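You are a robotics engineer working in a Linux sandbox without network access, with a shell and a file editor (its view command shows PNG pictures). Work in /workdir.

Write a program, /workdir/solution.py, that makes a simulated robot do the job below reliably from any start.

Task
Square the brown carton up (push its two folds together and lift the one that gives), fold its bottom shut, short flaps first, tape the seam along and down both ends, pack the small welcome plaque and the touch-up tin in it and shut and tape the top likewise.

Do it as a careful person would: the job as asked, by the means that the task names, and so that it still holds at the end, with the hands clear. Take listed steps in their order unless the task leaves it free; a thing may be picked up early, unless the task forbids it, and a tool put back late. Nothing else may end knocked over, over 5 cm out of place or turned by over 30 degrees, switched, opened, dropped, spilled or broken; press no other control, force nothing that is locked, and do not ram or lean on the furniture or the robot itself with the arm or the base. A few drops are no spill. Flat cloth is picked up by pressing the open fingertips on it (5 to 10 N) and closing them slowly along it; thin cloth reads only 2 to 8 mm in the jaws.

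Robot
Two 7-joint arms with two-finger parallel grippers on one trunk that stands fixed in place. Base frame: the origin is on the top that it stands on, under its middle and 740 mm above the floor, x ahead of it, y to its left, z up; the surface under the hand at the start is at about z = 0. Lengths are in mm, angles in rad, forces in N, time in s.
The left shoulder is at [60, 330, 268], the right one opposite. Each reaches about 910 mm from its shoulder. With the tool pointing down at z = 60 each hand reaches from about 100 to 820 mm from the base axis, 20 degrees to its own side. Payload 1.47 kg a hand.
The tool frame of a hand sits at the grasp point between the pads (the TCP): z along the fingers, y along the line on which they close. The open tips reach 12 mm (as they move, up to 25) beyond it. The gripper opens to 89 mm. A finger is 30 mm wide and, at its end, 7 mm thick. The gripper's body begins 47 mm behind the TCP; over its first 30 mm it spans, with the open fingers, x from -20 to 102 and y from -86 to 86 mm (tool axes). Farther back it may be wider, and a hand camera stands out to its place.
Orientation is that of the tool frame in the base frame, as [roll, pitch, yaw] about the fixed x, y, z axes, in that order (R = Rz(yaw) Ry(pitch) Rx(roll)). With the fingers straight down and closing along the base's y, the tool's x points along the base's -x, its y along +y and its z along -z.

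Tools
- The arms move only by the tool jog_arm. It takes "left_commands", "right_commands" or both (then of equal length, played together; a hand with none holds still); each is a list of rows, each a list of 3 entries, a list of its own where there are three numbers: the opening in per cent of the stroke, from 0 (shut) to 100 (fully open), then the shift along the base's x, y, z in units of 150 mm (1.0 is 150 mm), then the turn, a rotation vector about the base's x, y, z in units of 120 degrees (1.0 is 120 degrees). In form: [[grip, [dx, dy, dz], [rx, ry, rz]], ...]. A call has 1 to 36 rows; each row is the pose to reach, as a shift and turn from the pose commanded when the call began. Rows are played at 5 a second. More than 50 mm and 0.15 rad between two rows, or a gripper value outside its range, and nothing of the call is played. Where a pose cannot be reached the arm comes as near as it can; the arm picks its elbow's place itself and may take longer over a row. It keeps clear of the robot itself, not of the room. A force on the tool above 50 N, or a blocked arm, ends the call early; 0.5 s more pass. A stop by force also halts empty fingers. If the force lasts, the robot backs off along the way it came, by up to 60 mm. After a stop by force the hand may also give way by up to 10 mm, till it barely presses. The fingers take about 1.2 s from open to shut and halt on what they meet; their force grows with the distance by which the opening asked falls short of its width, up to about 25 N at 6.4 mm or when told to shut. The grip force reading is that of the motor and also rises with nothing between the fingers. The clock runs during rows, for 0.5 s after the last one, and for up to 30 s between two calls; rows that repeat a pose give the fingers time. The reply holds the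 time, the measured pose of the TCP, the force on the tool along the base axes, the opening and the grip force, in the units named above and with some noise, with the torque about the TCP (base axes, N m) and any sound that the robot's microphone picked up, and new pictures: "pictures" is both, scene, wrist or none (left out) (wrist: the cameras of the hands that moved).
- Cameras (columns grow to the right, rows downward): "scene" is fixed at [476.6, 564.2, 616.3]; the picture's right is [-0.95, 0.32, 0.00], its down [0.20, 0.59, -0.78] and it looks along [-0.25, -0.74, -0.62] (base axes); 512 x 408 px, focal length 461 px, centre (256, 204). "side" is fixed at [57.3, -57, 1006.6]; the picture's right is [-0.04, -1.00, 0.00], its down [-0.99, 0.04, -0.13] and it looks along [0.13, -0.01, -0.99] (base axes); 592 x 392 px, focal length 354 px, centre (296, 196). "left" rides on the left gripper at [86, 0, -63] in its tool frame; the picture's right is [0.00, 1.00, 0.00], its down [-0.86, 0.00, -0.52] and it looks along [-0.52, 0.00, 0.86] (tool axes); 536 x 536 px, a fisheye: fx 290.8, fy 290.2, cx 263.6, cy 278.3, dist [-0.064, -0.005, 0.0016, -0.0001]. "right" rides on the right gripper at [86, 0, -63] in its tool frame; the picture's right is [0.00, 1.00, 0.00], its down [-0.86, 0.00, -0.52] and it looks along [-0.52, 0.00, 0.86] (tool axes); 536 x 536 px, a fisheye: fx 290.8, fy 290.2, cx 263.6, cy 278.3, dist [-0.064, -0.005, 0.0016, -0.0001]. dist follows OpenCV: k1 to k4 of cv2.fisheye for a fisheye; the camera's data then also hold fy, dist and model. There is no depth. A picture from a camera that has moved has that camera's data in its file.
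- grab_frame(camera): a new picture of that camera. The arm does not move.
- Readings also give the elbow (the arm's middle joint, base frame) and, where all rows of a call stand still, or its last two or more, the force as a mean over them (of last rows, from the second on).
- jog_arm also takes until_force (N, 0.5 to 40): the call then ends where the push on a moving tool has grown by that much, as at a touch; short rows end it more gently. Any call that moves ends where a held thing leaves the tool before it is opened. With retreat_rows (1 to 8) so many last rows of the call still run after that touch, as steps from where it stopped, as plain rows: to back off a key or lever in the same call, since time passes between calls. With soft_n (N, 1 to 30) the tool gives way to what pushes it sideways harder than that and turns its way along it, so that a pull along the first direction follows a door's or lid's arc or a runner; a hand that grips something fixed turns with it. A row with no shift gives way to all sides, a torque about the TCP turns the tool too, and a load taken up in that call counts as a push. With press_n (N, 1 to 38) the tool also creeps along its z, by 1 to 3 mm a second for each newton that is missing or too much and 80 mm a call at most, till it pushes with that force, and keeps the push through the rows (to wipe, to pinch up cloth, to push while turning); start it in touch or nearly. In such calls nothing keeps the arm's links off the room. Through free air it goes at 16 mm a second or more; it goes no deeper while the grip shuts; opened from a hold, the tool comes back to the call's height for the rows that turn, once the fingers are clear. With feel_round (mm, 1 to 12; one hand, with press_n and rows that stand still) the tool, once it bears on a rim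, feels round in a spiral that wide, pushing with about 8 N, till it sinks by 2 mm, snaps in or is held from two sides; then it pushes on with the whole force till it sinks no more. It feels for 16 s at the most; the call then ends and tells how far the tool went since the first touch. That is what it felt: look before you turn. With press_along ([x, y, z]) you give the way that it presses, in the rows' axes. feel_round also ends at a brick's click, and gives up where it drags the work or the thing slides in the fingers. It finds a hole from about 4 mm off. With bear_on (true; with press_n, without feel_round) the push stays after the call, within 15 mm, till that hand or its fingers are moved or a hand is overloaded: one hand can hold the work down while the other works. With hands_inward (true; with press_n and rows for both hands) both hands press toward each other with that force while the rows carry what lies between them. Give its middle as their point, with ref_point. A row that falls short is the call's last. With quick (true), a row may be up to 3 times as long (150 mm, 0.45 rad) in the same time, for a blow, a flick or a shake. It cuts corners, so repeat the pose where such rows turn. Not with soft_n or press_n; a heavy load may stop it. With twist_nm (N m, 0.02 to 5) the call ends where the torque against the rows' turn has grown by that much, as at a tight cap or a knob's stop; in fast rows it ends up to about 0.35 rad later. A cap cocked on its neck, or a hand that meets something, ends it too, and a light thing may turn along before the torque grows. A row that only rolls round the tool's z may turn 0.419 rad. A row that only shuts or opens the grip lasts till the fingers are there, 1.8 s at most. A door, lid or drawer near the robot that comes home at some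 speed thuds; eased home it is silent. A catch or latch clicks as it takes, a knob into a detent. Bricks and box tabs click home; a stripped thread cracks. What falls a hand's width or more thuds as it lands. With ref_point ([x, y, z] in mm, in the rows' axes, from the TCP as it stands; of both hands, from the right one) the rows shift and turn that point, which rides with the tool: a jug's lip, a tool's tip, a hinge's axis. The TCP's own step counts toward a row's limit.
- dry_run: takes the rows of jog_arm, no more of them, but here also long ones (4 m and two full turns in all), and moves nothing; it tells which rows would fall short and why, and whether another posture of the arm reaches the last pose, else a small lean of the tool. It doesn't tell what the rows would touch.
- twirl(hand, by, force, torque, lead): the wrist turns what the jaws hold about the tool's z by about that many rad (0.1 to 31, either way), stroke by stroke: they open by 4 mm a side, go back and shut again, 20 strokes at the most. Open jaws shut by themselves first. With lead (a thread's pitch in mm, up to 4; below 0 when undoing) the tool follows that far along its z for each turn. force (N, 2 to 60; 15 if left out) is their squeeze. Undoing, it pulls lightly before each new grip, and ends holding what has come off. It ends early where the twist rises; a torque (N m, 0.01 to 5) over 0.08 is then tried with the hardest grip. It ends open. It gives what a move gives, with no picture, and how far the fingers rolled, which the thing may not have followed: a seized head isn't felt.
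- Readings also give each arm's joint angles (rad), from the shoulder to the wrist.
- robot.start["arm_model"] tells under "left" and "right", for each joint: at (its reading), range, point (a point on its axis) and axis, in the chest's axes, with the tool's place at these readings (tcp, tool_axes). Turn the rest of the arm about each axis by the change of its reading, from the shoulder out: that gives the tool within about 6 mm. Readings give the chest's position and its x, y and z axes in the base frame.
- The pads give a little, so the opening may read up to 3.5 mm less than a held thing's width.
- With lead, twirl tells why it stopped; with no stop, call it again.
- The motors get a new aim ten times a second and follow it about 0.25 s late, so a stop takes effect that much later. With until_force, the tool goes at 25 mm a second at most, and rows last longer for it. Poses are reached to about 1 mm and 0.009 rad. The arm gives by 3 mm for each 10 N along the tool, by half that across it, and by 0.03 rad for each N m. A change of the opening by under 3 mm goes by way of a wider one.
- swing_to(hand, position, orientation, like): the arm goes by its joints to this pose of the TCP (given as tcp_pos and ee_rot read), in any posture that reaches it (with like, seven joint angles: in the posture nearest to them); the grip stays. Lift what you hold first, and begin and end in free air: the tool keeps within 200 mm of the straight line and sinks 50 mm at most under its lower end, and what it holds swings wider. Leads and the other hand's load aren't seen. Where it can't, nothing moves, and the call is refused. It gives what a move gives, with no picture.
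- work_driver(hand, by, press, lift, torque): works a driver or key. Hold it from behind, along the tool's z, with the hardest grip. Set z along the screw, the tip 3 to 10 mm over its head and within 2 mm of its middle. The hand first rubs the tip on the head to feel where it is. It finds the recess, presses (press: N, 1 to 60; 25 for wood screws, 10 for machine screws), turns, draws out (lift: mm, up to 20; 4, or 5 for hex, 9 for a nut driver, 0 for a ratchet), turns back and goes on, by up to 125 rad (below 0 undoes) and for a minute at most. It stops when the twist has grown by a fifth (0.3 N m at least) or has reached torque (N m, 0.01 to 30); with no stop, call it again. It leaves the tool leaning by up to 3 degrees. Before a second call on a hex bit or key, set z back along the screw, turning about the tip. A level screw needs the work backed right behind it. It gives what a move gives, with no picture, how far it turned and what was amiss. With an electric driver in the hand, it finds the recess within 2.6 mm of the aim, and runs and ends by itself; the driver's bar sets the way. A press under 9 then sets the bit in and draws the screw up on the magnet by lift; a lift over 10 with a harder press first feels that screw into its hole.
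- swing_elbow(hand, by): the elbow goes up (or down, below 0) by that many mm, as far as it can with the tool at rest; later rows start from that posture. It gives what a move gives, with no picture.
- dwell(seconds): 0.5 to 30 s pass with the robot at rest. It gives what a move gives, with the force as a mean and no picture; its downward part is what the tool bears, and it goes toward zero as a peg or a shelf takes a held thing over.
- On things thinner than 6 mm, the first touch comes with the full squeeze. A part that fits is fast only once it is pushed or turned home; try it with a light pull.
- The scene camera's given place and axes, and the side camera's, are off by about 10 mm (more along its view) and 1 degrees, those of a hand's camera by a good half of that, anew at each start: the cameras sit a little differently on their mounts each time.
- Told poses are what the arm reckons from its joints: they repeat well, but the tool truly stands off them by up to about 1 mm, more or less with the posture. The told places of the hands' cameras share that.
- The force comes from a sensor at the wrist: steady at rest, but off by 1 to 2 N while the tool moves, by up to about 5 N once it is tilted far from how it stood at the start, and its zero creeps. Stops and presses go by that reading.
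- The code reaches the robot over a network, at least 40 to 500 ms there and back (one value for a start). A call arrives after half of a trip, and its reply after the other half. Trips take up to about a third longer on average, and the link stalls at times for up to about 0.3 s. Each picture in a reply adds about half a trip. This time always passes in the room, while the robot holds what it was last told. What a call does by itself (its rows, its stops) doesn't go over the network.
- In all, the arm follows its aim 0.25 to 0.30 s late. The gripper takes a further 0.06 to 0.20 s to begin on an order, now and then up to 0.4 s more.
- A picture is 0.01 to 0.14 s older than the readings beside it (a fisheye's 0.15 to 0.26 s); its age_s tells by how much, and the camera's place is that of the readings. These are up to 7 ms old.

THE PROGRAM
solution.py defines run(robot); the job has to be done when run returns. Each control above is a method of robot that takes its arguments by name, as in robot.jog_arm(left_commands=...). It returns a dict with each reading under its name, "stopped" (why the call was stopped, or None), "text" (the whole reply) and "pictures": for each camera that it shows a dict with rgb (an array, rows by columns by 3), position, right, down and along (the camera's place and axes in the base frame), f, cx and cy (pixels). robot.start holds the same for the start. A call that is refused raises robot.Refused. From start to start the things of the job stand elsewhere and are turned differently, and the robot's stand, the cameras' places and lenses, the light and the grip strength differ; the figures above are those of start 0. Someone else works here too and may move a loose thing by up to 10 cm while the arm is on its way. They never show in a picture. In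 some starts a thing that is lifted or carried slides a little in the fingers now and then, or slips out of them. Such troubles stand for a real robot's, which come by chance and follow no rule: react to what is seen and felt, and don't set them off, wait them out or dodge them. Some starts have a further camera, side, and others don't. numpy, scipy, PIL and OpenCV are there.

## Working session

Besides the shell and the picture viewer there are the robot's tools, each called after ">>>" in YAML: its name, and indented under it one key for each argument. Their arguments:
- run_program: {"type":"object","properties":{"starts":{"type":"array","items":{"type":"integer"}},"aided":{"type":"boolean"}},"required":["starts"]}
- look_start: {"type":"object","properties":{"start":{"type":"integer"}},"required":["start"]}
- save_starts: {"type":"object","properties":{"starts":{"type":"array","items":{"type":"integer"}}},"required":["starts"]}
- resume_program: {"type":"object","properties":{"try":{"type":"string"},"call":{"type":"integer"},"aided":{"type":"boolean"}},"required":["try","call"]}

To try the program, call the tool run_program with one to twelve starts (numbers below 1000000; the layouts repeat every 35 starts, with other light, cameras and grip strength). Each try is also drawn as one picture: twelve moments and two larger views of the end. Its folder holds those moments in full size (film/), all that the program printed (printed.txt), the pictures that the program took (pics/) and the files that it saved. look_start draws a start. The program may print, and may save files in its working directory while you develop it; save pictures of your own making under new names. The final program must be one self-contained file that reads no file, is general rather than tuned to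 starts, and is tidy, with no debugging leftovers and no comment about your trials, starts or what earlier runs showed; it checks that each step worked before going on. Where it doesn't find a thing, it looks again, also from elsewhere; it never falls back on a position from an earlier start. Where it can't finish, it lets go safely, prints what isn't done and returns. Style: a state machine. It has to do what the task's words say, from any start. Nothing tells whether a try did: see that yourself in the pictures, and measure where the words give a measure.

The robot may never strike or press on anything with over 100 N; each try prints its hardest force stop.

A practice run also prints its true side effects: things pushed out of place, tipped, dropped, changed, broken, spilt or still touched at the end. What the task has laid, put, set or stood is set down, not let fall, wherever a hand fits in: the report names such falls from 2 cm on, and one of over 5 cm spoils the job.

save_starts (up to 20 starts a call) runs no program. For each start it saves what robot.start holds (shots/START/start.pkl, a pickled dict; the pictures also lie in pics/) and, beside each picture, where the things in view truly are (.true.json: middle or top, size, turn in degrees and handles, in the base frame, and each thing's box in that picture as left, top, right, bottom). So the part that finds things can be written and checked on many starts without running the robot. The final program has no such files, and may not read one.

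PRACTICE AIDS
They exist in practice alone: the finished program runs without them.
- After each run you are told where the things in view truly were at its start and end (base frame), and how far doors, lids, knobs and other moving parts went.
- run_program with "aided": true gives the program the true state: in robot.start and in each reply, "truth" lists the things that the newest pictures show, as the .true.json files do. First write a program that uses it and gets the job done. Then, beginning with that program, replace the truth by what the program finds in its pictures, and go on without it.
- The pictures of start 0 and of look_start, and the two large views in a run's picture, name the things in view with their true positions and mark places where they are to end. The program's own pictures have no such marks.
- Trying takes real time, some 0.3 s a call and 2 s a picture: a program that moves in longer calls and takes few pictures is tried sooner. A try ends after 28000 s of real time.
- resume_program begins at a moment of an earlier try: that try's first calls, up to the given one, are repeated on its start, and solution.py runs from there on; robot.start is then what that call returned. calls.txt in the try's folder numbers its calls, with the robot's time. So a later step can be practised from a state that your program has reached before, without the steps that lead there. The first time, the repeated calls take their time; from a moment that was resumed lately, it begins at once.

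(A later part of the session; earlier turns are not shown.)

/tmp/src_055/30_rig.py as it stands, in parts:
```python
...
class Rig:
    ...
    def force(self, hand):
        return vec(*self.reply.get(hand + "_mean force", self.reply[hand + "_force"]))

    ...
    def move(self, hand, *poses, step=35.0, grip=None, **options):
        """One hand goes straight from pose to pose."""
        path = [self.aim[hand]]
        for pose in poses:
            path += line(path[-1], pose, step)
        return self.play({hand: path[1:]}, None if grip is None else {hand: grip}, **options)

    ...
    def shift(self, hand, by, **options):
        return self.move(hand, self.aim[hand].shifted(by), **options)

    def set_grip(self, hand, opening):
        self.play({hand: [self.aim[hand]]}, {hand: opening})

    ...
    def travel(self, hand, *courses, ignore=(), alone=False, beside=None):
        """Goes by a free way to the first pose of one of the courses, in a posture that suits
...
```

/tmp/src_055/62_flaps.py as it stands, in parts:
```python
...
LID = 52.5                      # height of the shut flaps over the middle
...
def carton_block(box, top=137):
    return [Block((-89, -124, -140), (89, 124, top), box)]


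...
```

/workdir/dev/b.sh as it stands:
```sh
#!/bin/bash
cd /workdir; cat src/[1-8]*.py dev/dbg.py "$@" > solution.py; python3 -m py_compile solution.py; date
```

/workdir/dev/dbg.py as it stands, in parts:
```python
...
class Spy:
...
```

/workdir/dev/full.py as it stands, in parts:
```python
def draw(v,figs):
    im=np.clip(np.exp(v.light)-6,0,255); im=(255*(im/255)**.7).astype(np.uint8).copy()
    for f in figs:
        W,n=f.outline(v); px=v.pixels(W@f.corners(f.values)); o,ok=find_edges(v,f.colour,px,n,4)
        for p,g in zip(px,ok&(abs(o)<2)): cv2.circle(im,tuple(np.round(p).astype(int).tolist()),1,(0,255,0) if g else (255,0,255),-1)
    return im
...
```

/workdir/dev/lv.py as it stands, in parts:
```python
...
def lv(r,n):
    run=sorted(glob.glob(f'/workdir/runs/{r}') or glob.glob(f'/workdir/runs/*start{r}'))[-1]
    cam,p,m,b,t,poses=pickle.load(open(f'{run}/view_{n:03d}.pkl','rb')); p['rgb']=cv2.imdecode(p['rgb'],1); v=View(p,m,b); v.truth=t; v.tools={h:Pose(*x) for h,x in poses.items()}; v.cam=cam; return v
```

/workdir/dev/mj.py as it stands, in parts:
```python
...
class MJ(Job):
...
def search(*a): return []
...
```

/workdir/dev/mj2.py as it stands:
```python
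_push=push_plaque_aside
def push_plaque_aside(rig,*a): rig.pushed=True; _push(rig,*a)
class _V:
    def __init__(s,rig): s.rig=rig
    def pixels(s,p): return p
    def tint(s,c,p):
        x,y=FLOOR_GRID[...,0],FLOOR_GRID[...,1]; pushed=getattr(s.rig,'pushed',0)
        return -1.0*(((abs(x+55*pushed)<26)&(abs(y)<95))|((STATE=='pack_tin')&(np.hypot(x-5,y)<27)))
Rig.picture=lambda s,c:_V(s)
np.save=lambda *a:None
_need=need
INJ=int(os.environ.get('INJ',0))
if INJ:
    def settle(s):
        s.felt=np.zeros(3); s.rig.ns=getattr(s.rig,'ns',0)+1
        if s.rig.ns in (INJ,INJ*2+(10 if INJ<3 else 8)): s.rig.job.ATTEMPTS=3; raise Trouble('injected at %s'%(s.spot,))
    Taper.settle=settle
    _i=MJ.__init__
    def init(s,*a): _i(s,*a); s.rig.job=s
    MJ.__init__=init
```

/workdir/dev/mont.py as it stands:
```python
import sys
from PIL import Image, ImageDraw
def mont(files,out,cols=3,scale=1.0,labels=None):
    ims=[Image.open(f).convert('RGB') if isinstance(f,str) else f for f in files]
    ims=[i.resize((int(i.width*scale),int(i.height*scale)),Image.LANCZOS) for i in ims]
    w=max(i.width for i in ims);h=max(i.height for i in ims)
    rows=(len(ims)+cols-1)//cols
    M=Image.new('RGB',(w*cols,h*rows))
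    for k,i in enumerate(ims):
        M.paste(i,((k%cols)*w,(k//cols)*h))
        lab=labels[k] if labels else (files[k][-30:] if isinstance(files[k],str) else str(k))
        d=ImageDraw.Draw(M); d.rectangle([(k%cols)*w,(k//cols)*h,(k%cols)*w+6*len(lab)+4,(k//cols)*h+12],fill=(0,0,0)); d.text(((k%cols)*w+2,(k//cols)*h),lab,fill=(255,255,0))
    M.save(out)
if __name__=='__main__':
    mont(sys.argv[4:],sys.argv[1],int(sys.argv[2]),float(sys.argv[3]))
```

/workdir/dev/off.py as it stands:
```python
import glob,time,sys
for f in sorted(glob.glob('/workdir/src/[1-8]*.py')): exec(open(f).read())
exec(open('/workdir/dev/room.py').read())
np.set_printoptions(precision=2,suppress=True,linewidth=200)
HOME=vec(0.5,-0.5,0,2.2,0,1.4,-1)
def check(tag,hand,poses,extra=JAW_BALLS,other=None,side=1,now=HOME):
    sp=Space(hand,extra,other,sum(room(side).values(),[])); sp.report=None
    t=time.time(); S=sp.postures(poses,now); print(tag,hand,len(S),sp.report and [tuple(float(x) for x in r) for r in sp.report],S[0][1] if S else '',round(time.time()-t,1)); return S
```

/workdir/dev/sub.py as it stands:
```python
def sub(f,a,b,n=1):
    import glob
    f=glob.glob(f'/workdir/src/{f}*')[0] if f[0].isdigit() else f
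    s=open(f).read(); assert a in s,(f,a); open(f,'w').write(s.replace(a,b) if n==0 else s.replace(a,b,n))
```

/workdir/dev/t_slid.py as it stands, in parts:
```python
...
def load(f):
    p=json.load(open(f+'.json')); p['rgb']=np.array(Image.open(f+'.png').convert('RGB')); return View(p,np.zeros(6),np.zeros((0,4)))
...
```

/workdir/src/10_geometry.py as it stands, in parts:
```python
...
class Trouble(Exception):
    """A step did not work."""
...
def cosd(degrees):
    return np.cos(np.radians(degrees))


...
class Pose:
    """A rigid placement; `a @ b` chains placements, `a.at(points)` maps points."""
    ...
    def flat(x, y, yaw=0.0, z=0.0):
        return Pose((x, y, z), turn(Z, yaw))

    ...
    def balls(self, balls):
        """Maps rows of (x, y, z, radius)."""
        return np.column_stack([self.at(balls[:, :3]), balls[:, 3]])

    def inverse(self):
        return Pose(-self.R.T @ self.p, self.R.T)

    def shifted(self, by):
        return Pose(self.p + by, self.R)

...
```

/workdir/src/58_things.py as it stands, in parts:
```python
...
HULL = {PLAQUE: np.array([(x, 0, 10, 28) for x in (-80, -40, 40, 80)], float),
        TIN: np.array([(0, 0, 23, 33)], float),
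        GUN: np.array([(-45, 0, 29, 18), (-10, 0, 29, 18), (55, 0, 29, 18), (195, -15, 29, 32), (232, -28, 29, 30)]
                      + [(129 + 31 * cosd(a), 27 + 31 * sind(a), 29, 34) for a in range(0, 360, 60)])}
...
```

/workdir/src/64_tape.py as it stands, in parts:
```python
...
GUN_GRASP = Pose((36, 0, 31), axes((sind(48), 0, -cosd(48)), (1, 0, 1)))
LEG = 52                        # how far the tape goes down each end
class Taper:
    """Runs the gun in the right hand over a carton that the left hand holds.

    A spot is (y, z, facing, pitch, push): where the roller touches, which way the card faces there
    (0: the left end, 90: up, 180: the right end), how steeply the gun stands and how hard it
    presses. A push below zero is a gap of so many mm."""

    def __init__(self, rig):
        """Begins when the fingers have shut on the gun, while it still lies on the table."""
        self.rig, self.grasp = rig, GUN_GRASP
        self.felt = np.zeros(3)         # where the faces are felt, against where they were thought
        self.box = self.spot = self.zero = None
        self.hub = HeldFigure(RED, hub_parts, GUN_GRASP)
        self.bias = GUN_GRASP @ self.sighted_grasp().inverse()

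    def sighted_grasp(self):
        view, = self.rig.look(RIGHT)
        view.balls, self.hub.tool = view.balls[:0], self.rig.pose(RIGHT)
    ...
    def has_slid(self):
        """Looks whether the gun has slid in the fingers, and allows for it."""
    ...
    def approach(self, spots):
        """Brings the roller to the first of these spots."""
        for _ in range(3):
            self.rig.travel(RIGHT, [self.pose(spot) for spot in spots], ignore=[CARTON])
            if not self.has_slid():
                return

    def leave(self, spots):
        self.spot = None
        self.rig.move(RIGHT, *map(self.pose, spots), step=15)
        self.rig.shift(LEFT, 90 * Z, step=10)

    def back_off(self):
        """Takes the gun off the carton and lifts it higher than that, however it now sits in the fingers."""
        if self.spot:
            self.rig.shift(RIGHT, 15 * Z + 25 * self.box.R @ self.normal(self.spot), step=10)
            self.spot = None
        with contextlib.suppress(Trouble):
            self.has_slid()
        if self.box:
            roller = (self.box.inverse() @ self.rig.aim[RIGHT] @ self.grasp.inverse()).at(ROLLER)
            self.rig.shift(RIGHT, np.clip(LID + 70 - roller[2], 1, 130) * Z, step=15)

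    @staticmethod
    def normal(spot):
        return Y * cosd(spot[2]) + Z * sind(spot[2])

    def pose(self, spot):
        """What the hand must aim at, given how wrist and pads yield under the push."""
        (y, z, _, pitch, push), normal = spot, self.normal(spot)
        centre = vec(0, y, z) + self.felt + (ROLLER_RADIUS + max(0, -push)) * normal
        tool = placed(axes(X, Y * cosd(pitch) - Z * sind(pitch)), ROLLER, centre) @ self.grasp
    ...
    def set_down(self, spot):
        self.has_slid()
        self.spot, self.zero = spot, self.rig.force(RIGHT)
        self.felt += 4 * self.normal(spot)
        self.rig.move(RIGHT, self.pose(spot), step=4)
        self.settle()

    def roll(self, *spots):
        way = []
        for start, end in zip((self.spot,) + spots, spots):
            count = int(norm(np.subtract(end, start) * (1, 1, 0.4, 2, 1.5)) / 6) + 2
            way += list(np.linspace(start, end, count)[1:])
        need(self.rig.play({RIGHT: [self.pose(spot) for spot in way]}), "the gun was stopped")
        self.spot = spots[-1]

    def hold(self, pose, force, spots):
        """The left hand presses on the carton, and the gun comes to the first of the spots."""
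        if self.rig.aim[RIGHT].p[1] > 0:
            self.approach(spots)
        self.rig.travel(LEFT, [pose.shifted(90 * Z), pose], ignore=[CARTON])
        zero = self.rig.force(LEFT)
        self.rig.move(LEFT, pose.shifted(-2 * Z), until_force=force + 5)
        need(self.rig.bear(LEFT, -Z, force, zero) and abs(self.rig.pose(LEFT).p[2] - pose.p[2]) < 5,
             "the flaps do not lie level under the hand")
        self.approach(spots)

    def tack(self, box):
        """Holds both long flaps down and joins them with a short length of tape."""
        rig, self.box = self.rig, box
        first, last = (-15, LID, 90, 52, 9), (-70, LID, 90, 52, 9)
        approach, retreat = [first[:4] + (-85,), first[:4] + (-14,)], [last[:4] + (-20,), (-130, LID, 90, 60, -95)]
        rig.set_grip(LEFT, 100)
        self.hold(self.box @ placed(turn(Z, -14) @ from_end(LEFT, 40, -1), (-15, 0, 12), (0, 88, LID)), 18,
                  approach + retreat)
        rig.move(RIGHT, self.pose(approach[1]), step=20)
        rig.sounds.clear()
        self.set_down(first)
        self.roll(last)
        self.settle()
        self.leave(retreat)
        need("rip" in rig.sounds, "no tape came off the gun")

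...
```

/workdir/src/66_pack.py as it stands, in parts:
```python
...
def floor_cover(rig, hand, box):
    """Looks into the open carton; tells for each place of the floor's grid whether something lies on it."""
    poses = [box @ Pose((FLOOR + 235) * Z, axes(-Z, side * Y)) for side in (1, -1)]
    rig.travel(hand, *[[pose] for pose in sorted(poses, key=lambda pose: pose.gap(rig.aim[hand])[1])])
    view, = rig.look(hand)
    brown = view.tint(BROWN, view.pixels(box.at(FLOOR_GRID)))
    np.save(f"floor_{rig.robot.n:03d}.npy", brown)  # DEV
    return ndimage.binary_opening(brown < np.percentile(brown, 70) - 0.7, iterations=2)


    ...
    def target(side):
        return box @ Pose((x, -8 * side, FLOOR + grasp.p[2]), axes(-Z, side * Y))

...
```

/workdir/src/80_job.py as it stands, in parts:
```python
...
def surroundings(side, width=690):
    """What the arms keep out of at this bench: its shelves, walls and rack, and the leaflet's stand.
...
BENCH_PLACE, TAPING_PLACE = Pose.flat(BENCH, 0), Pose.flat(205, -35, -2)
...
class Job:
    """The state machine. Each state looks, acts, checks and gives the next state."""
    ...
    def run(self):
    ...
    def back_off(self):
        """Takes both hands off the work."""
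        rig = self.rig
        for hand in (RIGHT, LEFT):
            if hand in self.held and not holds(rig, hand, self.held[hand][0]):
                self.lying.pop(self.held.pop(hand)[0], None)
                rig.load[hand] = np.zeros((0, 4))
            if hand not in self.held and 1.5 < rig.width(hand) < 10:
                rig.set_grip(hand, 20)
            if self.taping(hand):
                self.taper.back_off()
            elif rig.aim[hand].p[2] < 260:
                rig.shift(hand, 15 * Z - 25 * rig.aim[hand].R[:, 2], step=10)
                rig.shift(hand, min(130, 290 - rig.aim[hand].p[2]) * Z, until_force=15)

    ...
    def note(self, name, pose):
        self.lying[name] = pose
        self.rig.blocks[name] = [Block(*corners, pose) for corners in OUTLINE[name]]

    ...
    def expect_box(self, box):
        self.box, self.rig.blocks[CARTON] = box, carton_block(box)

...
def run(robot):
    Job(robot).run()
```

```bash
cd /workdir && export OMP_NUM_THREADS=1 && grep -n "def carton_block" -A6 src/*.py; (INJ=7 python dev/mj.py 2 27 -v -w 2>&1 | tail -42 | cut -c1-200 > /tmp/m1.txt &  (for i in 3 7; do INJ=$i python dev/mj.py 2 0 5; done) > /tmp/m2.txt 2>&1; wait); cat /tmp/m1.txt /tmp/m2.txt
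```

```text
src/62_flaps.py:8:def carton_block(box, top=137):
src/62_flaps.py-9-    return [Block((-89, -124, -140), (89, 124, top), box)]
src/62_flaps.py-10-
src/62_flaps.py-11-
src/62_flaps.py-12-def from_end(hand, lean, camera=1):
src/62_flaps.py-13-    """Fingers down and leaning in from the hand's own end; camera 1: outward, -1: inward."""
src/62_flaps.py-14-    return axes((0, -SIDE[hand] * sind(lean), -cosd(lean)), camera * SIDE[hand] * Y)
      8 [ 208. -235.  377.] (0.84, 54.0) alone (0.84, 54.0)
      9 [ 207. -299.  336.] (0.85, 62.0) alone (0.85, 62.0)
      10 [ 207. -299.  309.] (0.79, 60.0) alone (0.79, 60.0)
      11 [ 207. -290.  317.] (0.82, 47.0) alone (0.82, 47.0)
      12 [ 207. -319.  320.] (0.86, 49.0) alone (0.86, 49.0)
      13 [ 207. -287.  417.] (0.73, 50.0) alone (0.73, 50.0)
tape (bottom): the right arm finds no way to [ 208. -136.  445.]
   231 back_off:64/jog:71 right [294. 220. 261.] room 0.98 clear 37 arms -44 
   no posture right [(0.74, -39.0, 0.16), (0.74, -39.0, 0.16)]
      0 [ 211. -136.  445.] (0.85, 54.0) alone (0.85, 138.0)
      1 [211.   2. 433.] (1.12, -35.0) alone (1.12, 148.0)
      2 [211. 110. 424.] (1.27, -25.0) alone (1.27, 154.0)
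      3 [212. 184. 354.] None alone None
      4 [212. 176. 329.] (1.11, 5.0) alone (1.11, 99.0)
      5 [211.  95. 400.] (1.2, -24.0) alone (1.2, 143.0)
      6 [211.  -4. 401.] (1.17, -19.0) alone (1.17, 138.0)
      7 [ 211. -133.  391.] (0.98, 64.0) alone (0.98, 127.0)
      8 [ 210. -235.  377.] (0.84, 57.0) alone (0.84, 57.0)
      9 [ 210. -299.  336.] (0.86, 65.0) alone (0.86, 65.0)
      10 [ 210. -299.  309.] (0.8, 62.0) alone (0.8, 62.0)
      11 [ 210. -290.  317.] (0.83, 50.0) alone (0.83, 50.0)
      12 [ 210. -319.  320.] (0.87, 46.0) alone (0.87, 46.0)
      13 [ 210. -287.  417.] (0.73, 52.0) alone (0.73, 52.0)
   no posture right [(0.74, -39.0, 0.16), (0.74, -39.0, 0.16)]
      0 [ 211. -136.  445.] (0.85, 54.0) alone (0.85, 138.0)
      1 [211.   2. 433.] (1.12, -35.0) alone (1.12, 148.0)
      2 [211. 110. 424.] (1.27, -25.0) alone (1.27, 154.0)
      3 [212. 184. 354.] None alone None
      4 [212. 176. 329.] (1.11, 5.0) alone (1.11, 99.0)
      5 [211.  95. 400.] (1.2, -24.0) alone (1.2, 143.0)
      6 [211.  -4. 401.] (1.17, -19.0) alone (1.17, 138.0)
      7 [ 211. -133.  391.] (0.98, 64.0) alone (0.98, 127.0)
      8 [ 210. -235.  377.] (0.84, 57.0) alone (0.84, 57.0)
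      9 [ 210. -299.  336.] (0.86, 65.0) alone (0.86, 65.0)
      10 [ 210. -299.  309.] (0.8, 62.0) alone (0.8, 62.0)
      11 [ 210. -290.  317.] (0.83, 50.0) alone (0.83, 50.0)
      12 [ 210. -319.  320.] (0.87, 46.0) alone (0.87, 46.0)
      13 [ 210. -287.  417.] (0.73, 52.0) alone (0.73, 52.0)
tape (bottom): the right arm finds no way to [ 211. -136.  445.]
   259 back_off:64/jog:71 right [294. 220. 261.] room 0.98 clear 37 arms -44 
Not done: tape the bottom, pack the plaque, pack the tin, fold the top shut, tape the top
start 27 ended in tape_again bottom calls 272 swings 143 carried 517 cpu 24
tape (bottom): injected at (124, 0.5, 0, 99, 6.5)
tape_again (bottom): the right arm finds no way to [  96. -560.  131.]
tape_again (bottom): the right arm finds no way to [  96. -560.  131.]
tape (top): injected at (124, 0.5, 0, 99, 6.5)
tape_again (top): the right arm finds no way to [  96. -560.  131.]
tape_again (top): the right arm finds no way to [  96. -560.  131.]
tape_again (top): the right arm finds no way to [  96. -560.  131.]
The tape gun could not be put down: the right arm finds no way to [ 110. -592.  131.]
start 0 ended in tape_again top calls 365 swings 160 carried 515 cpu 138
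tape (bottom): injected at (124, 0.5, 0, 99, 6.5)
tape_again (bottom): the right arm finds no way to [  96. -560.  131.]
tape_again (bottom): the right arm finds no way to [  96. -560.  131.]
tape (top): injected at (124, 0.5, 0, 99, 6.5)
tape_again (top): the right arm finds no way to [  96. -560.  131.]
start 5 ended in inspect_tape top calls 411 swings 181 carried 515 cpu 127
tape (bottom): injected at (-30, 52.5, 90, 62, 10)
tape (top): injected at (-30, 52.5, 90, 62, 10)
start 0 ended in inspect_tape top calls 411 swings 176 carried 522 cpu 35
tape (bottom): injected at (-30, 52.5, 90, 62, 10)
tape (top): injected at (-30, 52.5, 90, 62, 10)
start 5 ended in inspect_tape top calls 418 swings 183 carried 522 cpu 36
```

```bash
cd /workdir && export OMP_NUM_THREADS=1 && cat > /tmp/e.py <<'EOF'
exec(open('dev/sub.py').read())
s=open('src/64_tape.py').read()
a=s.index('    def back_off(self):'); b=s.index('    @staticmethod')
s=s[:a]+'''    def back_off(self):
        """Takes the gun off the carton and back over its middle, however it now sits in the fingers."""
        if self.spot:
            self.rig.shift(RIGHT, 15 * Z + 25 * self.box.R @ self.normal(self.spot), step=10)
        with contextlib.suppress(Trouble):
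            self.has_slid()
        if self.spot:
            y, _, facing, pitch, _ = self.spot
            self.leave([(y + 35 * cosd(facing), LID, 90, np.clip(pitch, 56, 80), -25), (-40, LID, 90, 60, -80)])

'''+s[b:]
open('src/64_tape.py','w').write(s)
sub('64','''        self.has_slid()
        self.spot, self.zero = spot, self.rig.force(RIGHT)
''','''        self.spot = spot
        self.has_slid()
        self.zero = self.rig.force(RIGHT)
''')
sub('64','''        if self.rig.aim[RIGHT].p[1] > 0:
            self.approach(spots)
''','''        if self.rig.aim[RIGHT].p[1] > 0:
            self.rig.travel(RIGHT, [self.pose(spot) for spot in spots], ignore=[CARTON], alone=True)
''')
sub('80','''                self.taper.back_off()
            elif rig''','''                self.taper.back_off()
            if rig''')
EOF
python /tmp/e.py
(for i in 1 3 5 7 9; do echo INJ $i; INJ=$i python dev/mj.py 2 0 27; done > /tmp/m1.txt 2>&1 &  for i in 2 4 6 8 10; do echo INJ $i; INJ=$i python dev/mj.py 2 5 16; done > /tmp/m2.txt 2>&1; wait); cat /tmp/m1.txt /tmp/m2.txt | grep -v injected;  for i in 3 9; do INJ=$i python dev/mj.py 2 0 -w | grep -E "back_off|leave"; done
```

```text
INJ 1
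start 0 ended in inspect_tape top calls 410 swings 183 carried 501 cpu 22
start 27 ended in inspect_tape top calls 540 swings 275 carried 543 cpu 43
INJ 3
start 0 ended in inspect_tape top calls 405 swings 178 carried 515 cpu 29
tape (top): the left arm finds no way to [138.   9. 222.]
tape (top): the left arm finds no way to [141.  10. 222.]
start 27 ended in tape_again top calls 535 swings 282 carried 528 cpu 59
INJ 5
start 0 ended in inspect_tape top calls 410 swings 179 carried 515 cpu 27
tape (top): the left arm finds no way to [138.   9. 222.]
tape (top): the left arm finds no way to [141.  10. 222.]
start 27 ended in tape_again top calls 538 swings 281 carried 528 cpu 61
INJ 7
start 0 ended in inspect_tape top calls 414 swings 179 carried 515 cpu 29
tape (top): the left arm finds no way to [140.   6. 222.]
tape (top): the left arm finds no way to [143.   7. 222.]
start 27 ended in tape_again top calls 542 swings 281 carried 528 cpu 65
INJ 9
start 0 ended in inspect_tape top calls 418 swings 179 carried 515 cpu 35
tape (top): the left arm finds no way to [133.   6. 222.]
tape (top): the left arm finds no way to [133.   6. 222.]
start 27 ended in tape_again top calls 545 swings 280 carried 517 cpu 72
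INJ 2
start 5 ended in inspect_tape top calls 412 swings 183 carried 500 cpu 31
start 16 ended in inspect_tape top calls 552 swings 285 carried 531 cpu 35
INJ 4
start 5 ended in inspect_tape top calls 411 swings 182 carried 496 cpu 32
tape (top): the left arm finds no way to [134.  13. 222.]
tape (top): the left arm finds no way to [136.  15. 222.]
start 16 ended in tape_again top calls 537 swings 282 carried 531 cpu 62
INJ 6
start 5 ended in inspect_tape top calls 415 swings 182 carried 496 cpu 31
tape (top): the left arm finds no way to [134.  13. 222.]
tape (top): the left arm finds no way to [136.  15. 222.]
start 16 ended in tape_again top calls 541 swings 282 carried 531 cpu 65
INJ 8
start 5 ended in inspect_tape top calls 419 swings 182 carried 496 cpu 34
tape (top): the left arm finds no way to [136.   9. 222.]
start 16 ended in inspect_tape top calls 581 swings 296 carried 531 cpu 67
INJ 10
start 5 ended in inspect_tape top calls 423 swings 182 carried 496 cpu 36
tape (top): the left arm finds no way to [138.   6. 222.]
tape (top): the left arm finds no way to [136.   5. 222.]
start 16 ended in tape_again top calls 549 swings 282 carried 531 cpu 73
   357 leave:53/jog:71 left [138.  10. 221.] room 0.11 clear 20 arms 53 
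   358 back_off:109/jog:71 left [125.  24. 252.] room 0.14 clear 20 arms 60 
   395 leave:53/jog:71 left [137.   9. 221.] room 0.11 clear 18 arms 160 
   370 leave:53/jog:71 left [138.  10. 221.] room 0.11 clear 20 arms 52 
   371 back_off:109/jog:71 left [125.  24. 252.] room 0.14 clear 20 arms 59 
   408 leave:53/jog:71 left [139.   8. 221.] room 0.11 clear 19 arms 160 
```

```bash
cd /workdir && export OMP_NUM_THREADS=1 && cat > /tmp/e.py <<'EOF'
exec(open('dev/sub.py').read())
sub('64','''self.rig.travel(RIGHT, [self.pose(spot) for spot in spots], ignore=[CARTON], alone=True)''','''self.rig.travel(RIGHT, [self.pose(self.WAITING)])''')
sub('64','''-25), (-40, LID, 90, 60, -80)])''','''-25), self.WAITING])''')
sub('64','''(-130, LID, 90, 60, -95)]''','''self.WAITING]''')
sub('64','''gap of so many mm."""

''','''gap of so many mm."""

    WAITING = (-130, LID, 90, 60, -95)

''')
EOF
python /tmp/e.py
(for i in 1 3 5 7 9; do echo INJ $i; INJ=$i python dev/mj.py 2 0 27; done > /tmp/m1.txt 2>&1 &  for i in 2 4 6 8 10; do echo INJ $i; INJ=$i python dev/mj.py 2 5 16; done > /tmp/m2.txt 2>&1; wait); cat /tmp/m1.txt /tmp/m2.txt | grep -v injected;  for i in 3 ; do INJ=$i python dev/mj.py 2 0 -w | grep -E "back_off|leave"; done
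```

```text
INJ 1
start 0 ended in inspect_tape top calls 406 swings 179 carried 481 cpu 25
start 27 ended in inspect_tape top calls 559 swings 294 carried 522 cpu 35
INJ 3
start 0 ended in inspect_tape top calls 403 swings 176 carried 515 cpu 25
start 27 ended in inspect_tape top calls 539 swings 274 carried 522 cpu 36
INJ 5
start 0 ended in inspect_tape top calls 407 swings 176 carried 515 cpu 25
start 27 ended in inspect_tape top calls 543 swings 274 carried 522 cpu 33
INJ 7
start 0 ended in inspect_tape top calls 411 swings 176 carried 515 cpu 22
start 27 ended in inspect_tape top calls 547 swings 274 carried 522 cpu 32
INJ 9
start 0 ended in inspect_tape top calls 414 swings 175 carried 515 cpu 21
start 27 ended in inspect_tape top calls 552 swings 275 carried 522 cpu 33
INJ 2
start 5 ended in inspect_tape top calls 410 swings 181 carried 496 cpu 35
start 16 ended in inspect_tape top calls 553 swings 286 carried 535 cpu 38
INJ 4
start 5 ended in inspect_tape top calls 411 swings 182 carried 496 cpu 36
start 16 ended in inspect_tape top calls 538 swings 271 carried 532 cpu 43
INJ 6
start 5 ended in inspect_tape top calls 415 swings 182 carried 496 cpu 32
start 16 ended in inspect_tape top calls 542 swings 271 carried 532 cpu 38
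INJ 8
start 5 ended in inspect_tape top calls 419 swings 182 carried 496 cpu 31
start 16 ended in inspect_tape top calls 546 swings 271 carried 532 cpu 39
INJ 10
start 5 ended in inspect_tape top calls 423 swings 182 carried 496 cpu 30
start 16 ended in inspect_tape top calls 550 swings 271 carried 532 cpu 47
   357 leave:55/jog:71 left [138.  10. 221.] room 0.11 clear 20 arms 131 
   358 back_off:109/jog:71 left [125.  24. 252.] room 0.14 clear 20 arms 135 
   393 leave:55/jog:71 left [140.   9. 221.] room 0.11 clear 20 arms 160 
```

```bash
cd /workdir && export OMP_NUM_THREADS=1 && cat > dev/inj.py <<'EOF'
import sys,os,traceback
__name__='x'
exec(open('/workdir/dev/mj.py').read()); LOUD=False
_print=print; CHILD=None; OUT=[]
def print(*a,**k):
    if CHILD and (a[0]!='  ' or re.search(r'(clear|arms) -\d\d|UNREACHED',' '.join(map(str,a)))): OUT.append(' '.join(map(str,a)))
SLIP=None
def holds(rig,hand,name):
    global SLIP
    if SLIP and hand in J.held:
        SLIP=None; P=rig.aim[hand]@J.held[hand][1].inverse(); J.true[name]=Pose.flat(*P.p[:2],P.yaw) if P.R[2,2]>.9 else J.lying[name]; return False
    return True
def finish(ok):
    if not ok or len(OUT)>1: _print('OK ' if ok else 'FAIL',CHILD,*OUT[1:7],sep='\n    ',flush=True)
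    os._exit(0)
def need(c,m):
    global CHILD,SEEN,SLIP
    if CHILD: return
    if os.fork(): os.wait(); return
    CHILD=f'{STATE} {J.end} '+'/'.join(f.name for f in traceback.extract_stack()[-4:-1])+': '+m; SEEN=set(J.entered); J.ATTEMPTS=4; SLIP='slipped' in m
    raise Trouble(m)
def log(*a):
    global STATE
    if a[0]=='STATE':
        STATE=a[1]
        if CHILD and STATE not in('right_gun','tape_again') and (getattr(J,STATE),J.end) not in SEEN: finish(True)
def settle(s): s.felt=np.zeros(3); need(1,'gun slipped at %s'%(s.spot,))
Taper.settle=settle
J=MJ(int(sys.argv[1]),2); J.ATTEMPTS=2
try: J.run()
except Exception: OUT+=['',traceback.format_exc()[-600:]]; finish(False)
if CHILD: finish(not J.to_do)
_print('parent ended',STATE,J.to_do)
EOF
(timeout 570 python dev/inj.py 0 > /tmp/m1.txt 2>&1 & timeout 570 python dev/inj.py 16 > /tmp/m2.txt 2>&1; wait); cat /tmp/m1.txt /tmp/m2.txt | cut -c1-170
```

```text
parent ended inspect_tape []
parent ended inspect_tape []
```

```bash
cd /workdir && export OMP_NUM_THREADS=1 && sed 's/if not ok or len(OUT)>1:/if 1:/' dev/inj.py > /tmp/inj.py && timeout 300 python /tmp/inj.py 3 | grep -c "^OK"; cat dev/x_right.py; cat dev/lv.py dev/l.sh
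```

```text
102
def run(robot):
    """from a moment with the bottom taped or tacked; drops the gun over and over and rights it"""
    import traceback
    try:
        job=Job(Spy(robot)); rig=job.rig; job.side=1; rig.blocks=surroundings(1); job.expect_box(TAPING_PLACE.shifted(ON_FLAPS*Z))
        for h in HANDS: rig.mounts[h][:]=MOUNTS[h]
        rnd=np.random.default_rng(SEED)
        def drop():
            if len(job.entered)>30 or rig.robot.n>700: return None
            job.end=str(len(job.entered))
            job.fetch(RIGHT,GUN,[GUN_GRASP]); t=job.taper; t.box=Pose.flat(rnd.uniform(190,250),-35-rnd.uniform(130,230),rnd.uniform(-15,10),rnd.choice([137,52]))
            a=rig.aim[RIGHT].shifted(100*Z); b=t.pose((-15,LID,90,52,-40)); s=rnd.uniform(.5,1)
            rig.travel(RIGHT,[a.toward(b,s)],[a.toward(b,s).shifted(-80*Y)]); print('drop',rig.robot.n,round(s,2),rig.aim[RIGHT].p.round()); rig.set_grip(RIGHT,100)
            raise Trouble('dropped')
        def first():
            job.retry=drop; job.locate_box(SHUT); raise Trouble('lost')
        job.survey=first; job.run()
    except Exception: print(traceback.format_exc()[-900:]); log(traceback.format_exc())
TRUE.update({n:'red tape gun' for n in STANCES})
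exec(open('/workdir/dev/off.py').read())
import pickle; sys.path.insert(0,'/workdir/dev')
from mont import *
exec(open('/workdir/dev/full.py').read().split('TRUE=')[0])
def lv(r,n):
    run=sorted(glob.glob(f'/workdir/runs/{r}') or glob.glob(f'/workdir/runs/*start{r}'))[-1]
    cam,p,m,b,t,poses=pickle.load(open(f'{run}/view_{n:03d}.pkl','rb')); p['rgb']=cv2.imdecode(p['rgb'],1); v=View(p,m,b); v.truth=t; v.tools={h:Pose(*x) for h,x in poses.items()}; v.cam=cam; return v
#!/bin/bash
d=$(ls -d /workdir/runs/* | tail -1); date; echo $d; sed 's/ *##.*//' $d/log.txt | tail -n ${1:-60}
```

```bash
cd /workdir && cat > dev/x_slid.py <<'EOF'
def run(robot):
    import traceback
    try:
        job=Job(Spy(robot)); rig=job.rig; job.side=1; rig.blocks=surroundings(1,730); job.expect_box(Pose.flat(205,-37,-2,LID)); job.end='top'
        rig.blocks[CARTON]=carton_block(job.box,60); rig.grip={LEFT:0,RIGHT:0}
        job.gun_home=Pose.flat(91,-627,12); job.lying[GUN]=Pose.flat(60,-565,8); job.held[RIGHT]=GUN,GUN_GRASP; rig.load[RIGHT]=GUN_GRASP.inverse().balls(HULL[GUN])
        t=job.taper=Taper(rig); t.bias=Pose(); t.box=job.box; job.to_do=['tape the top']
        def first():
            job.retry=job.tape_again; t.set_down((124,LID-LEG,0,99,6.5))
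        job.survey=first; job.run()
    except Exception: print(traceback.format_exc()[-900:]); log(traceback.format_exc())
EOF
dev/b.sh dev/full.py dev/x_slid.py
```

```text
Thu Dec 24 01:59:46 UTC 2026
```

>>> resume_program:
  try: "068_start1100"
  call: 435
  aided: true

```text
start 1100: the program ran to its end; ended at 1046 s after 84 calls; force stops 0; side effects: none; picture: runs/070_start1100/film.png
truly, at the start (base frame, mm): brown carton middle [211.0, -180.0, 2.0], turned -95.0 degrees; small welcome plaque middle [205.0, 142.0, 10.0], turned 97.0 degrees; brown carton inside top [167.0, -176.0, 89.0], turned -95.0 degrees; touch-up tin middle [321.0, 81.0, 23.0], turned -29.0 degrees; carton leaflet middle [467.0, -227.0, 133.0], turned -101.0 degrees; brown carton back top flap middle [290.0, -357.0, 12.0], turned to 0.0 degrees (shut 90.0, open 0.0); red tape gun middle [184.0, -608.0, 29.0], turned 12.0 degrees; brown carton left top flap middle [304.0, -152.0, 9.0], turned to 0.0 degrees (shut 90.0, open 0.0); brown carton back wall middle [197.0, -349.0, 12.0], turned to 178.0 degrees (shut 90.0, open 0.0); brown carton front top flap middle [305.0, -188.0, 2.0], turned to 0.0 degrees (shut 90.0, open 0.0); brown carton left wall middle [214.0, -145.0, 9.0], turned to 2.0 degrees (shut 90.0, open 0.0)
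truly, at the end (base frame, mm): brown carton middle [290.0, -48.0, 52.0], turned -95.0 degrees; brown carton right top flap middle [197.0, -119.0, 99.0], turned to 89.8 degrees (shut 90.0, open 0.0); brown carton front top flap middle [247.0, -45.0, 103.0], turned to 89.5 degrees (shut 90.0, open 0.0); brown carton left top flap middle [210.0, 37.0, 99.0], turned to 89.8 degrees (shut 90.0, open 0.0); brown carton back top flap middle [160.0, -37.0, 103.0], turned to 90.1 degrees (shut 90.0, open 0.0); brown carton right wall middle [193.0, -162.0, 52.0], turned to 90.0 degrees (shut 90.0, open 0.0); brown carton left wall middle [214.0, 80.0, 52.0], turned to 90.0 degrees (shut 90.0, open 0.0); carton leaflet middle [467.0, -227.0, 133.0], turned -101.0 degrees; brown carton back wall middle [117.0, -33.0, 52.0], turned to 90.0 degrees (shut 90.0, open 0.0)
truly, parts that move: brown carton back top flap turns from 90 (shut) to 0 (open) degrees: 0 at the start, 0 to 90.1 on the way, 90.1 at the end; brown carton left top flap turns from 90 (shut) to 0 (open) degrees: 0 at the start, 0 to 89.8 on the way, 89.8 at the end; brown carton back wall turns from 90 (shut) to 0 (open) degrees: 178 at the start, 90 to 178 on the way, 90 at the end; brown carton front top flap turns from 90 (shut) to 0 (open) degrees: 0 at the start, 0 to 89.8 on the way, 89.5 at the end; brown carton left wall turns from 90 (shut) to 0 (open) degrees: 2 at the start, 2 to 90 on the way, 90 at the end; brown carton back bottom flap turns from 90 (shut) to 0 (open) degrees: 90 at the start, 90 to 90 on the way, 90 at the end; brown carton right top flap turns from 90 (shut) to 0 (open) degrees: 89.8 at the start, 89.7 to 89.8 on the way, 89.8 at the end; brown carton right wall turns from 90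 (shut) to 0 (open) degrees: 90 at the start, 90 to 90 on the way, 90 at the end
first (top): the gun has slid far in the fingers
The carton is packed and taped.
```

```bash
cd /workdir && awk '$2>500 && $2<560' runs/068_start1100/calls.txt | tr '\n' ';'; cat > dev/x_pack.py <<'EOF'
_lower=lower; DROPS={PLAQUE:100,TIN:100}
def run(robot):
    import traceback
    global lower
    try:
        job=Job(Spy(robot)); rig=job.rig; job.side=1; rig.blocks=surroundings(1,730); job.expect_box(BENCH_PLACE.shifted(LID*Z)); job.end='top'
        job.note(GUN,Pose.flat(60,-565,8)); job.note(PLAQUE,Pose.flat(560,255,0)); job.note(TIN,Pose.flat(395,212,0))
        def lower(rig,hand,target,start):
            name=job.held[hand][0]
            if start>200 and name in DROPS:
                rig.move(hand,target.shifted(DROPS.pop(name)*Z),step=10); rig.set_grip(hand,85); rig.set_grip(hand,0)
            return _lower(rig,hand,target,min(start,100))
        job.fold_short=lambda:None
        job.survey=job.pack_plaque; job.run()
    except Exception: print(traceback.format_exc()[-900:]); log(traceback.format_exc())
EOF
dev/b.sh dev/full.py dev/x_pack.py
```

```text
252 501.0 s swing_to;253 504.6 s jog_arm;254 506.5 s jog_arm;255 509.1 s jog_arm;256 510.7 s jog_arm;257 512.0 s jog_arm;258 514.2 s swing_to;259 515.7 s swing_to;260 516.9 s dwell;261 517.1 s grab_frame;262 517.4 s grab_frame;263 520.1 s jog_arm;264 522.0 s swing_to;265 523.5 s swing_to;266 526.1 s swing_to;267 527.5 s swing_to;268 530.4 s swing_to;269 531.9 s swing_to;270 534.2 s swing_to;271 535.6 s swing_to;272 538.3 s jog_arm;273 546.2 s jog_arm;274 548.2 s jog_arm;275 549.8 s jog_arm;276 551.7 s jog_arm;277 553.3 s swing_to;278 556.6 s swing_to;279 559.8 s swing_to;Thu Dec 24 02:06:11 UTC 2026
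```

```bash
cd /workdir && awk '$2>560 && $2<640' runs/068_start1100/calls.txt | tr '\n' ';'
```

```text
280 561.1 s swing_to;281 562.7 s swing_to;282 564.8 s swing_to;283 566.6 s swing_to;284 568.6 s swing_to;285 571.0 s swing_to;286 572.2 s dwell;287 572.4 s grab_frame;288 572.7 s grab_frame;289 574.5 s jog_arm;290 576.6 s swing_to;291 578.7 s swing_to;292 579.9 s dwell;293 580.1 s grab_frame;294 581.3 s jog_arm;295 584.6 s jog_arm;296 586.9 s jog_arm;297 589.1 s jog_arm;298 591.1 s swing_to;299 592.4 s swing_to;300 593.9 s swing_to;301 594.8 s jog_arm;302 602.8 s jog_arm;303 607.1 s jog_arm;304 608.5 s jog_arm;305 611.4 s jog_arm;306 613.1 s jog_arm;307 614.6 s swing_to;308 623.7 s jog_arm;309 626.8 s jog_arm;310 629.7 s jog_arm;311 633.6 s swing_to;312 634.8 s dwell;313 635.0 s grab_frame;314 635.3 s grab_frame;315 637.5 s jog_arm;316 639.5 s swing_to;
```

>>> resume_program:
  try: "068_start1100"
  call: 285
  aided: true

```text
start 1100: the program ran to its end; ended at 703 s after 71 calls; force stops 0; side effects: touch up was dropped, not set down; touch-up tin was let fall 10 cm into its place; picture: runs/071_start1100/film.png
truly, at the start (base frame, mm): brown carton middle [211.0, -180.0, 2.0], turned -95.0 degrees; small welcome plaque middle [205.0, 142.0, 10.0], turned 97.0 degrees; brown carton inside top [167.0, -176.0, 89.0], turned -95.0 degrees; touch-up tin middle [321.0, 81.0, 23.0], turned -29.0 degrees; carton leaflet middle [467.0, -227.0, 133.0], turned -101.0 degrees; brown carton back top flap middle [290.0, -357.0, 12.0], turned to 0.0 degrees (shut 90.0, open 0.0); red tape gun middle [184.0, -608.0, 29.0], turned 12.0 degrees; brown carton left top flap middle [304.0, -152.0, 9.0], turned to 0.0 degrees (shut 90.0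, open 0.0); brown carton back wall middle [197.0, -349.0, 12.0], turned to 178.0 degrees (shut 90.0, open 0.0); brown carton front top flap middle [305.0, -188.0, 2.0], turned to 0.0 degrees (shut 90.0, open 0.0); brown carton left wall middle [214.0, -145.0, 9.0], turned to 2.0 degrees (shut 90.0, open 0.0)
truly, at the end (base frame, mm): brown carton middle [331.0, -1.0, 53.0], turned -90.0 degrees; small welcome plaque middle [189.0, 10.0, 17.0], turned 90.0 degrees; brown carton inside top [245.0, 0.0, 8.0], turned -90.0 degrees; touch-up tin middle [241.0, -10.0, 29.0], turned -23.0 degrees; brown carton back top flap middle [158.0, 1.0, 146.0], turned to 0.8 degrees (shut 90.0, open 0.0); brown carton front top flap middle [330.0, -1.0, 147.0], turned to 0.3 degrees (shut 90.0, open 0.0); brown carton right top flap middle [243.0, -122.0, 143.0], turned to 0.0 degrees (shut 90.0, open 0.0); brown carton left top flap middle [245.0, 122.0, 143.0], turned to -0.1 degrees (shut 90.0, open 0.0); brown carton back wall middle [157.0, 1.0, 52.0], turned to 89.9 degrees (shut 90.0, open 0.0); brown carton right wall middle [243.0, -122.0, 53.0], turned to 90.1 degrees (shut 90.0, open 0.0); brown carton left wall middle [245.0, 122.0, 53.0], turned to 90.1 degrees (shut 90.0, open 0.0); brown carton back bottom flap middle [201.0, 1.0, 2.0], turned to 89.8 degrees (shut 90.0, open 0.0); brown carton front bottom flap middle [288.0, 0.0, 2.0], turned to 90.0 degrees (shut 90.0, open 0.0); brown carton right bottom flap middle [244.0, -78.0, 6.0], turned to 89.7 degrees (shut 90.0, open 0.0); brown carton left bottom flap middle [245.0, 79.0, 6.0], turned to 89.7 degrees (shut 90.0, open 0.0); carton leaflet middle [467.0, -227.0, 133.0], turned -101.0 degrees
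truly, parts that move: brown carton back top flap turns from 90 (shut) to 0 (open) degrees: 0 at the start, -0.2 to 2.2 on the way, 0.8 at the end; brown carton left top flap turns from 90 (shut) to 0 (open) degrees: 0 at the start, -0.1 to 0 on the way, -0.1 at the end; brown carton back wall turns from 90 (shut) to 0 (open) degrees: 178 at the start, 70.9 to 178 on the way, 89.9 at the end; brown carton front top flap turns from 90 (shut) to 0 (open) degrees: 0 at the start, -0.7 to 2.6 on the way, 0.3 at the end; brown carton left wall turns from 90 (shut) to 0 (open) degrees: 2 at the start, 2 to 109.1 on the way, 90.1 at the end; brown carton left bottom flap turns from 90 (shut) to 0 (open) degrees: 0 at the start, 0 to 141.9 on the way, 89.7 at the end; brown carton front bottom flap turns from 90 (shut) to 0 (open) degrees: 0 at the start, -1.5 to 90.3 on the way, 90 at the end; brown carton back bottom flap turns from 90 (shut) to 0 (open) degrees: 0 at the start, -2 to 90.3 on the way, 89.8 at the end
pack_plaque (top): the plaque has slipped out of the hand
pack_tin (top): the tin has slipped out of the hand
The carton is packed and taped.
```

```bash
cd /workdir && dev/l.sh 200 | grep -E "COVER|STATE|TROUBLE|SEE|!!" | cut -c1-200
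```

```text
STATE pack_plaque
SEE box [243.  -0.  -0.  -0.   0.   7.   2.   2.] match 0.92/251 2 err [-1.9 -0.1] 0.3
SEE plaque [564. 257.  -0.] match 0.94/122 1 err [3.9 3.3] -0.3
17 jog_a 598.8 L[243,8,134] F[-1.1,0.3,-0.2] w75 W=90 bB=90 fB=90 lB=90 K[244,0,53] p-90 r-0 y-0  !! heard: thud
20 jog_a 606.9 L[243,8,51] F[-1.0,0.8,1.3] w0 W=90 bB=90 fB=90 lB=90 K[245,0,53] p-90 r-0 y-1  !! stopped in row 23 (left hand): touch
21 jog_a 608.1 L[243,7,51] F[-1.1,0.4,1.8] w0 W=90 bB=90 fB=90 lB=90 K[245,0,53] p-90 r-0 y-1  !! stopped in row 3 (left hand): touch
TROUBLE the plaque has slipped out of the hand
STATE pack_plaque
SEE box [243.  -0.  -0.  -0.   0.   7.   2.   2.] match 0.91/252 2 err [-1.7 -0.1] 0.2
COVER plaque 3824 [ -5.15  36.02 -29.5 ]
STATE make_room
COVER plaque 3696 [ -6.98  34.01 -29.5 ]
STATE make_room
COVER plaque 7136 [-52.22  -7.88 -29.5 ]
STATE pack_tin
SEE box [242.  -0.  -0.   0.   0.   7.   2.   2.] match 0.93/251 2 err [-2.1 -0.2] 0.3
SEE tin [392. 217.  -0.] match 1.00/24 1 err [-2.4  4.5] 0.0
58 jog_a 679.4 L[247,-8,152] F[-1.1,0.7,0.0] w76 W=90 bB=90 fB=90 lB=90 rB=90 K[244,0,53] p-90 r0 y-1  !! heard: thud
61 jog_a 687.1 L[247,-8,77] F[-1.2,1.6,1.1] w0 W=90 bB=90 fB=90 lB=90 rB=90 K[244,0,53] p-90 r0 y-1  !! stopped in row 21 (left hand): touch
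62 jog_a 688.4 L[248,-9,78] F[-1.0,0.7,0.5] w0 W=90 bB=90 fB=90 lB=90 rB=90 K[244,0,53] p-90 r0 y-1  !! stopped in row 3 (left hand): touch
TROUBLE the tin has slipped out of the hand
STATE pack_tin
SEE box [242.  -0.  -0.  -0.  -0.   7.   2.   2.] match 0.93/252 2 err [-2.3 -0.5] 0.3
COVER tin 2144 [ -3.94  -1.82 -29.5 ]
STATE <lambda>
```

```bash
cd /workdir && cat > dev/floors.py <<'EOF'
exec(open('/workdir/dev/lv.py').read())
import os
rows=[]
for f in sorted(glob.glob(f'/workdir/runs/{sys.argv[1]}*/floor_*.npy'))[:int(sys.argv[2])]:
    v=lv(f.split('/')[-2],int(f[-7:-4])); b=np.load(f)
    im=cv2.resize(draw(v,[]),(300,300)); m=cv2.resize(np.clip((b-np.percentile(b,70))*100+200,0,255).astype(np.uint8),(300,300),interpolation=0)
    rows.append(np.vstack([im,np.dstack([m]*3)])); print(np.percentile(b,[1,5,10,20,30,50,70,99]))
cv2.imwrite('/tmp/a.png',np.hstack(rows)[...,::-1])
EOF
python dev/floors.py 071 4
```

```text
[-0.32 -0.24 -0.06  0.33  0.87  0.97  1.03  1.31]
[-0.33 -0.24 -0.07  0.34  0.88  0.99  1.04  1.34]
[-0.31 -0.05 -0.02  0.23  0.62  1.03  1.08  1.65]
[-0.31 -0.13 -0.01  0.14  0.45  0.98  1.05  1.38]
```

View /tmp/a.png

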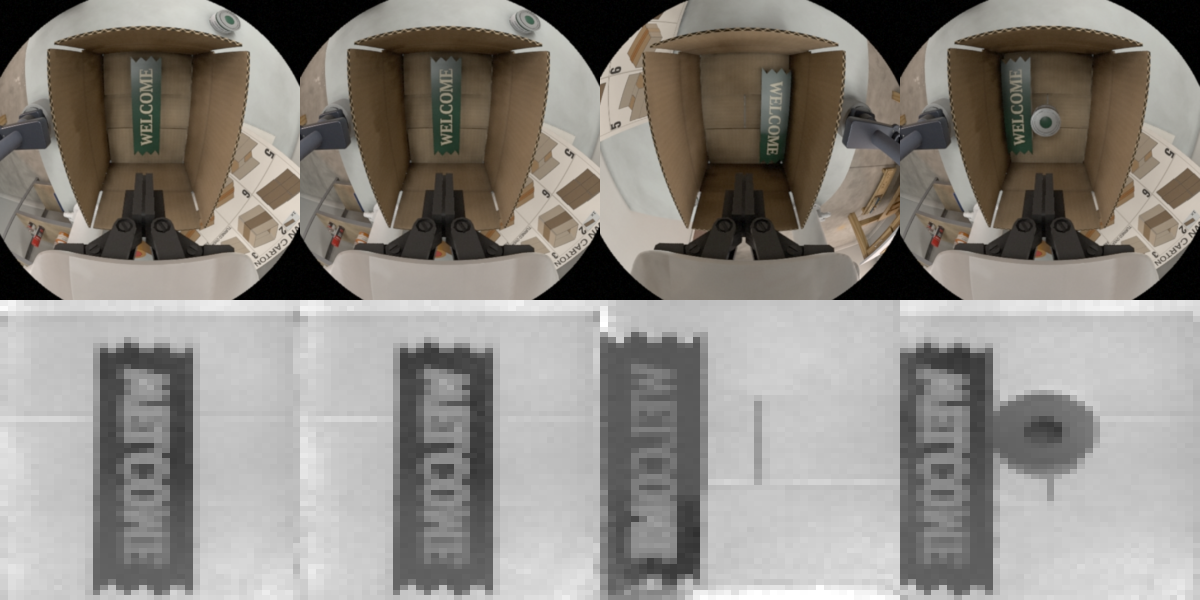

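```bash
cd /workdir && cat > /tmp/e.py <<'EOF'
exec(open('dev/sub.py').read())
sub('66','ndimage.binary_opening(brown < np.percentile(brown, 70) - 0.7, iterations=2)','ndimage.gaussian_filter(brown, 1.5) < np.percentile(brown, 70) - 0.45')
EOF
python /tmp/e.py; python -c "
import numpy as np,glob
from scipy import ndimage
for f in sorted(glob.glob('runs/071*/floor*npy')):
    b=np.load(f); print([int((ndimage.gaussian_filter(b,1.5)<np.percentile(b,70)-t).sum()*16) for t in (.25,.35,.45,.55,.65)])
"; dev/b.sh dev/full.py; cat dev/summ.py
```

```text
[12000, 11088, 10160, 9680, 8672]
[12032, 11104, 10192, 9808, 8944]
[12032, 11344, 11024, 10768, 9600]
[13520, 12880, 12224, 11568, 10832]
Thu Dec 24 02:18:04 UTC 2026
import json,pickle,glob,numpy as np
for s in range(35):
    d=pickle.load(open(f'shots/{s}/start.pkl','rb'))
    T={}
    for f in glob.glob(f'shots/{s}/pics/*.true.json'):
        for t in json.load(open(f))['things']: T[t['name']]=t
    print('==',s,list(d['pictures']),'chest',d['chest position'],'L',d['left_tcp_pos'],'R',d['right_tcp_pos'], 'scene', d['pictures']['scene']['position'])
    for n,t in T.items():
        if 'flap' in n or 'wall' in n: continue
        print('   ',n,t.get('centre',t.get('top')),t.get('size'),t.get('yaw'),t.get('handles',''))
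    print('   ',[ (n.replace('brown carton ',''),t['now'],t['pivot']) for n,t in T.items() if 'wall' in n])
```

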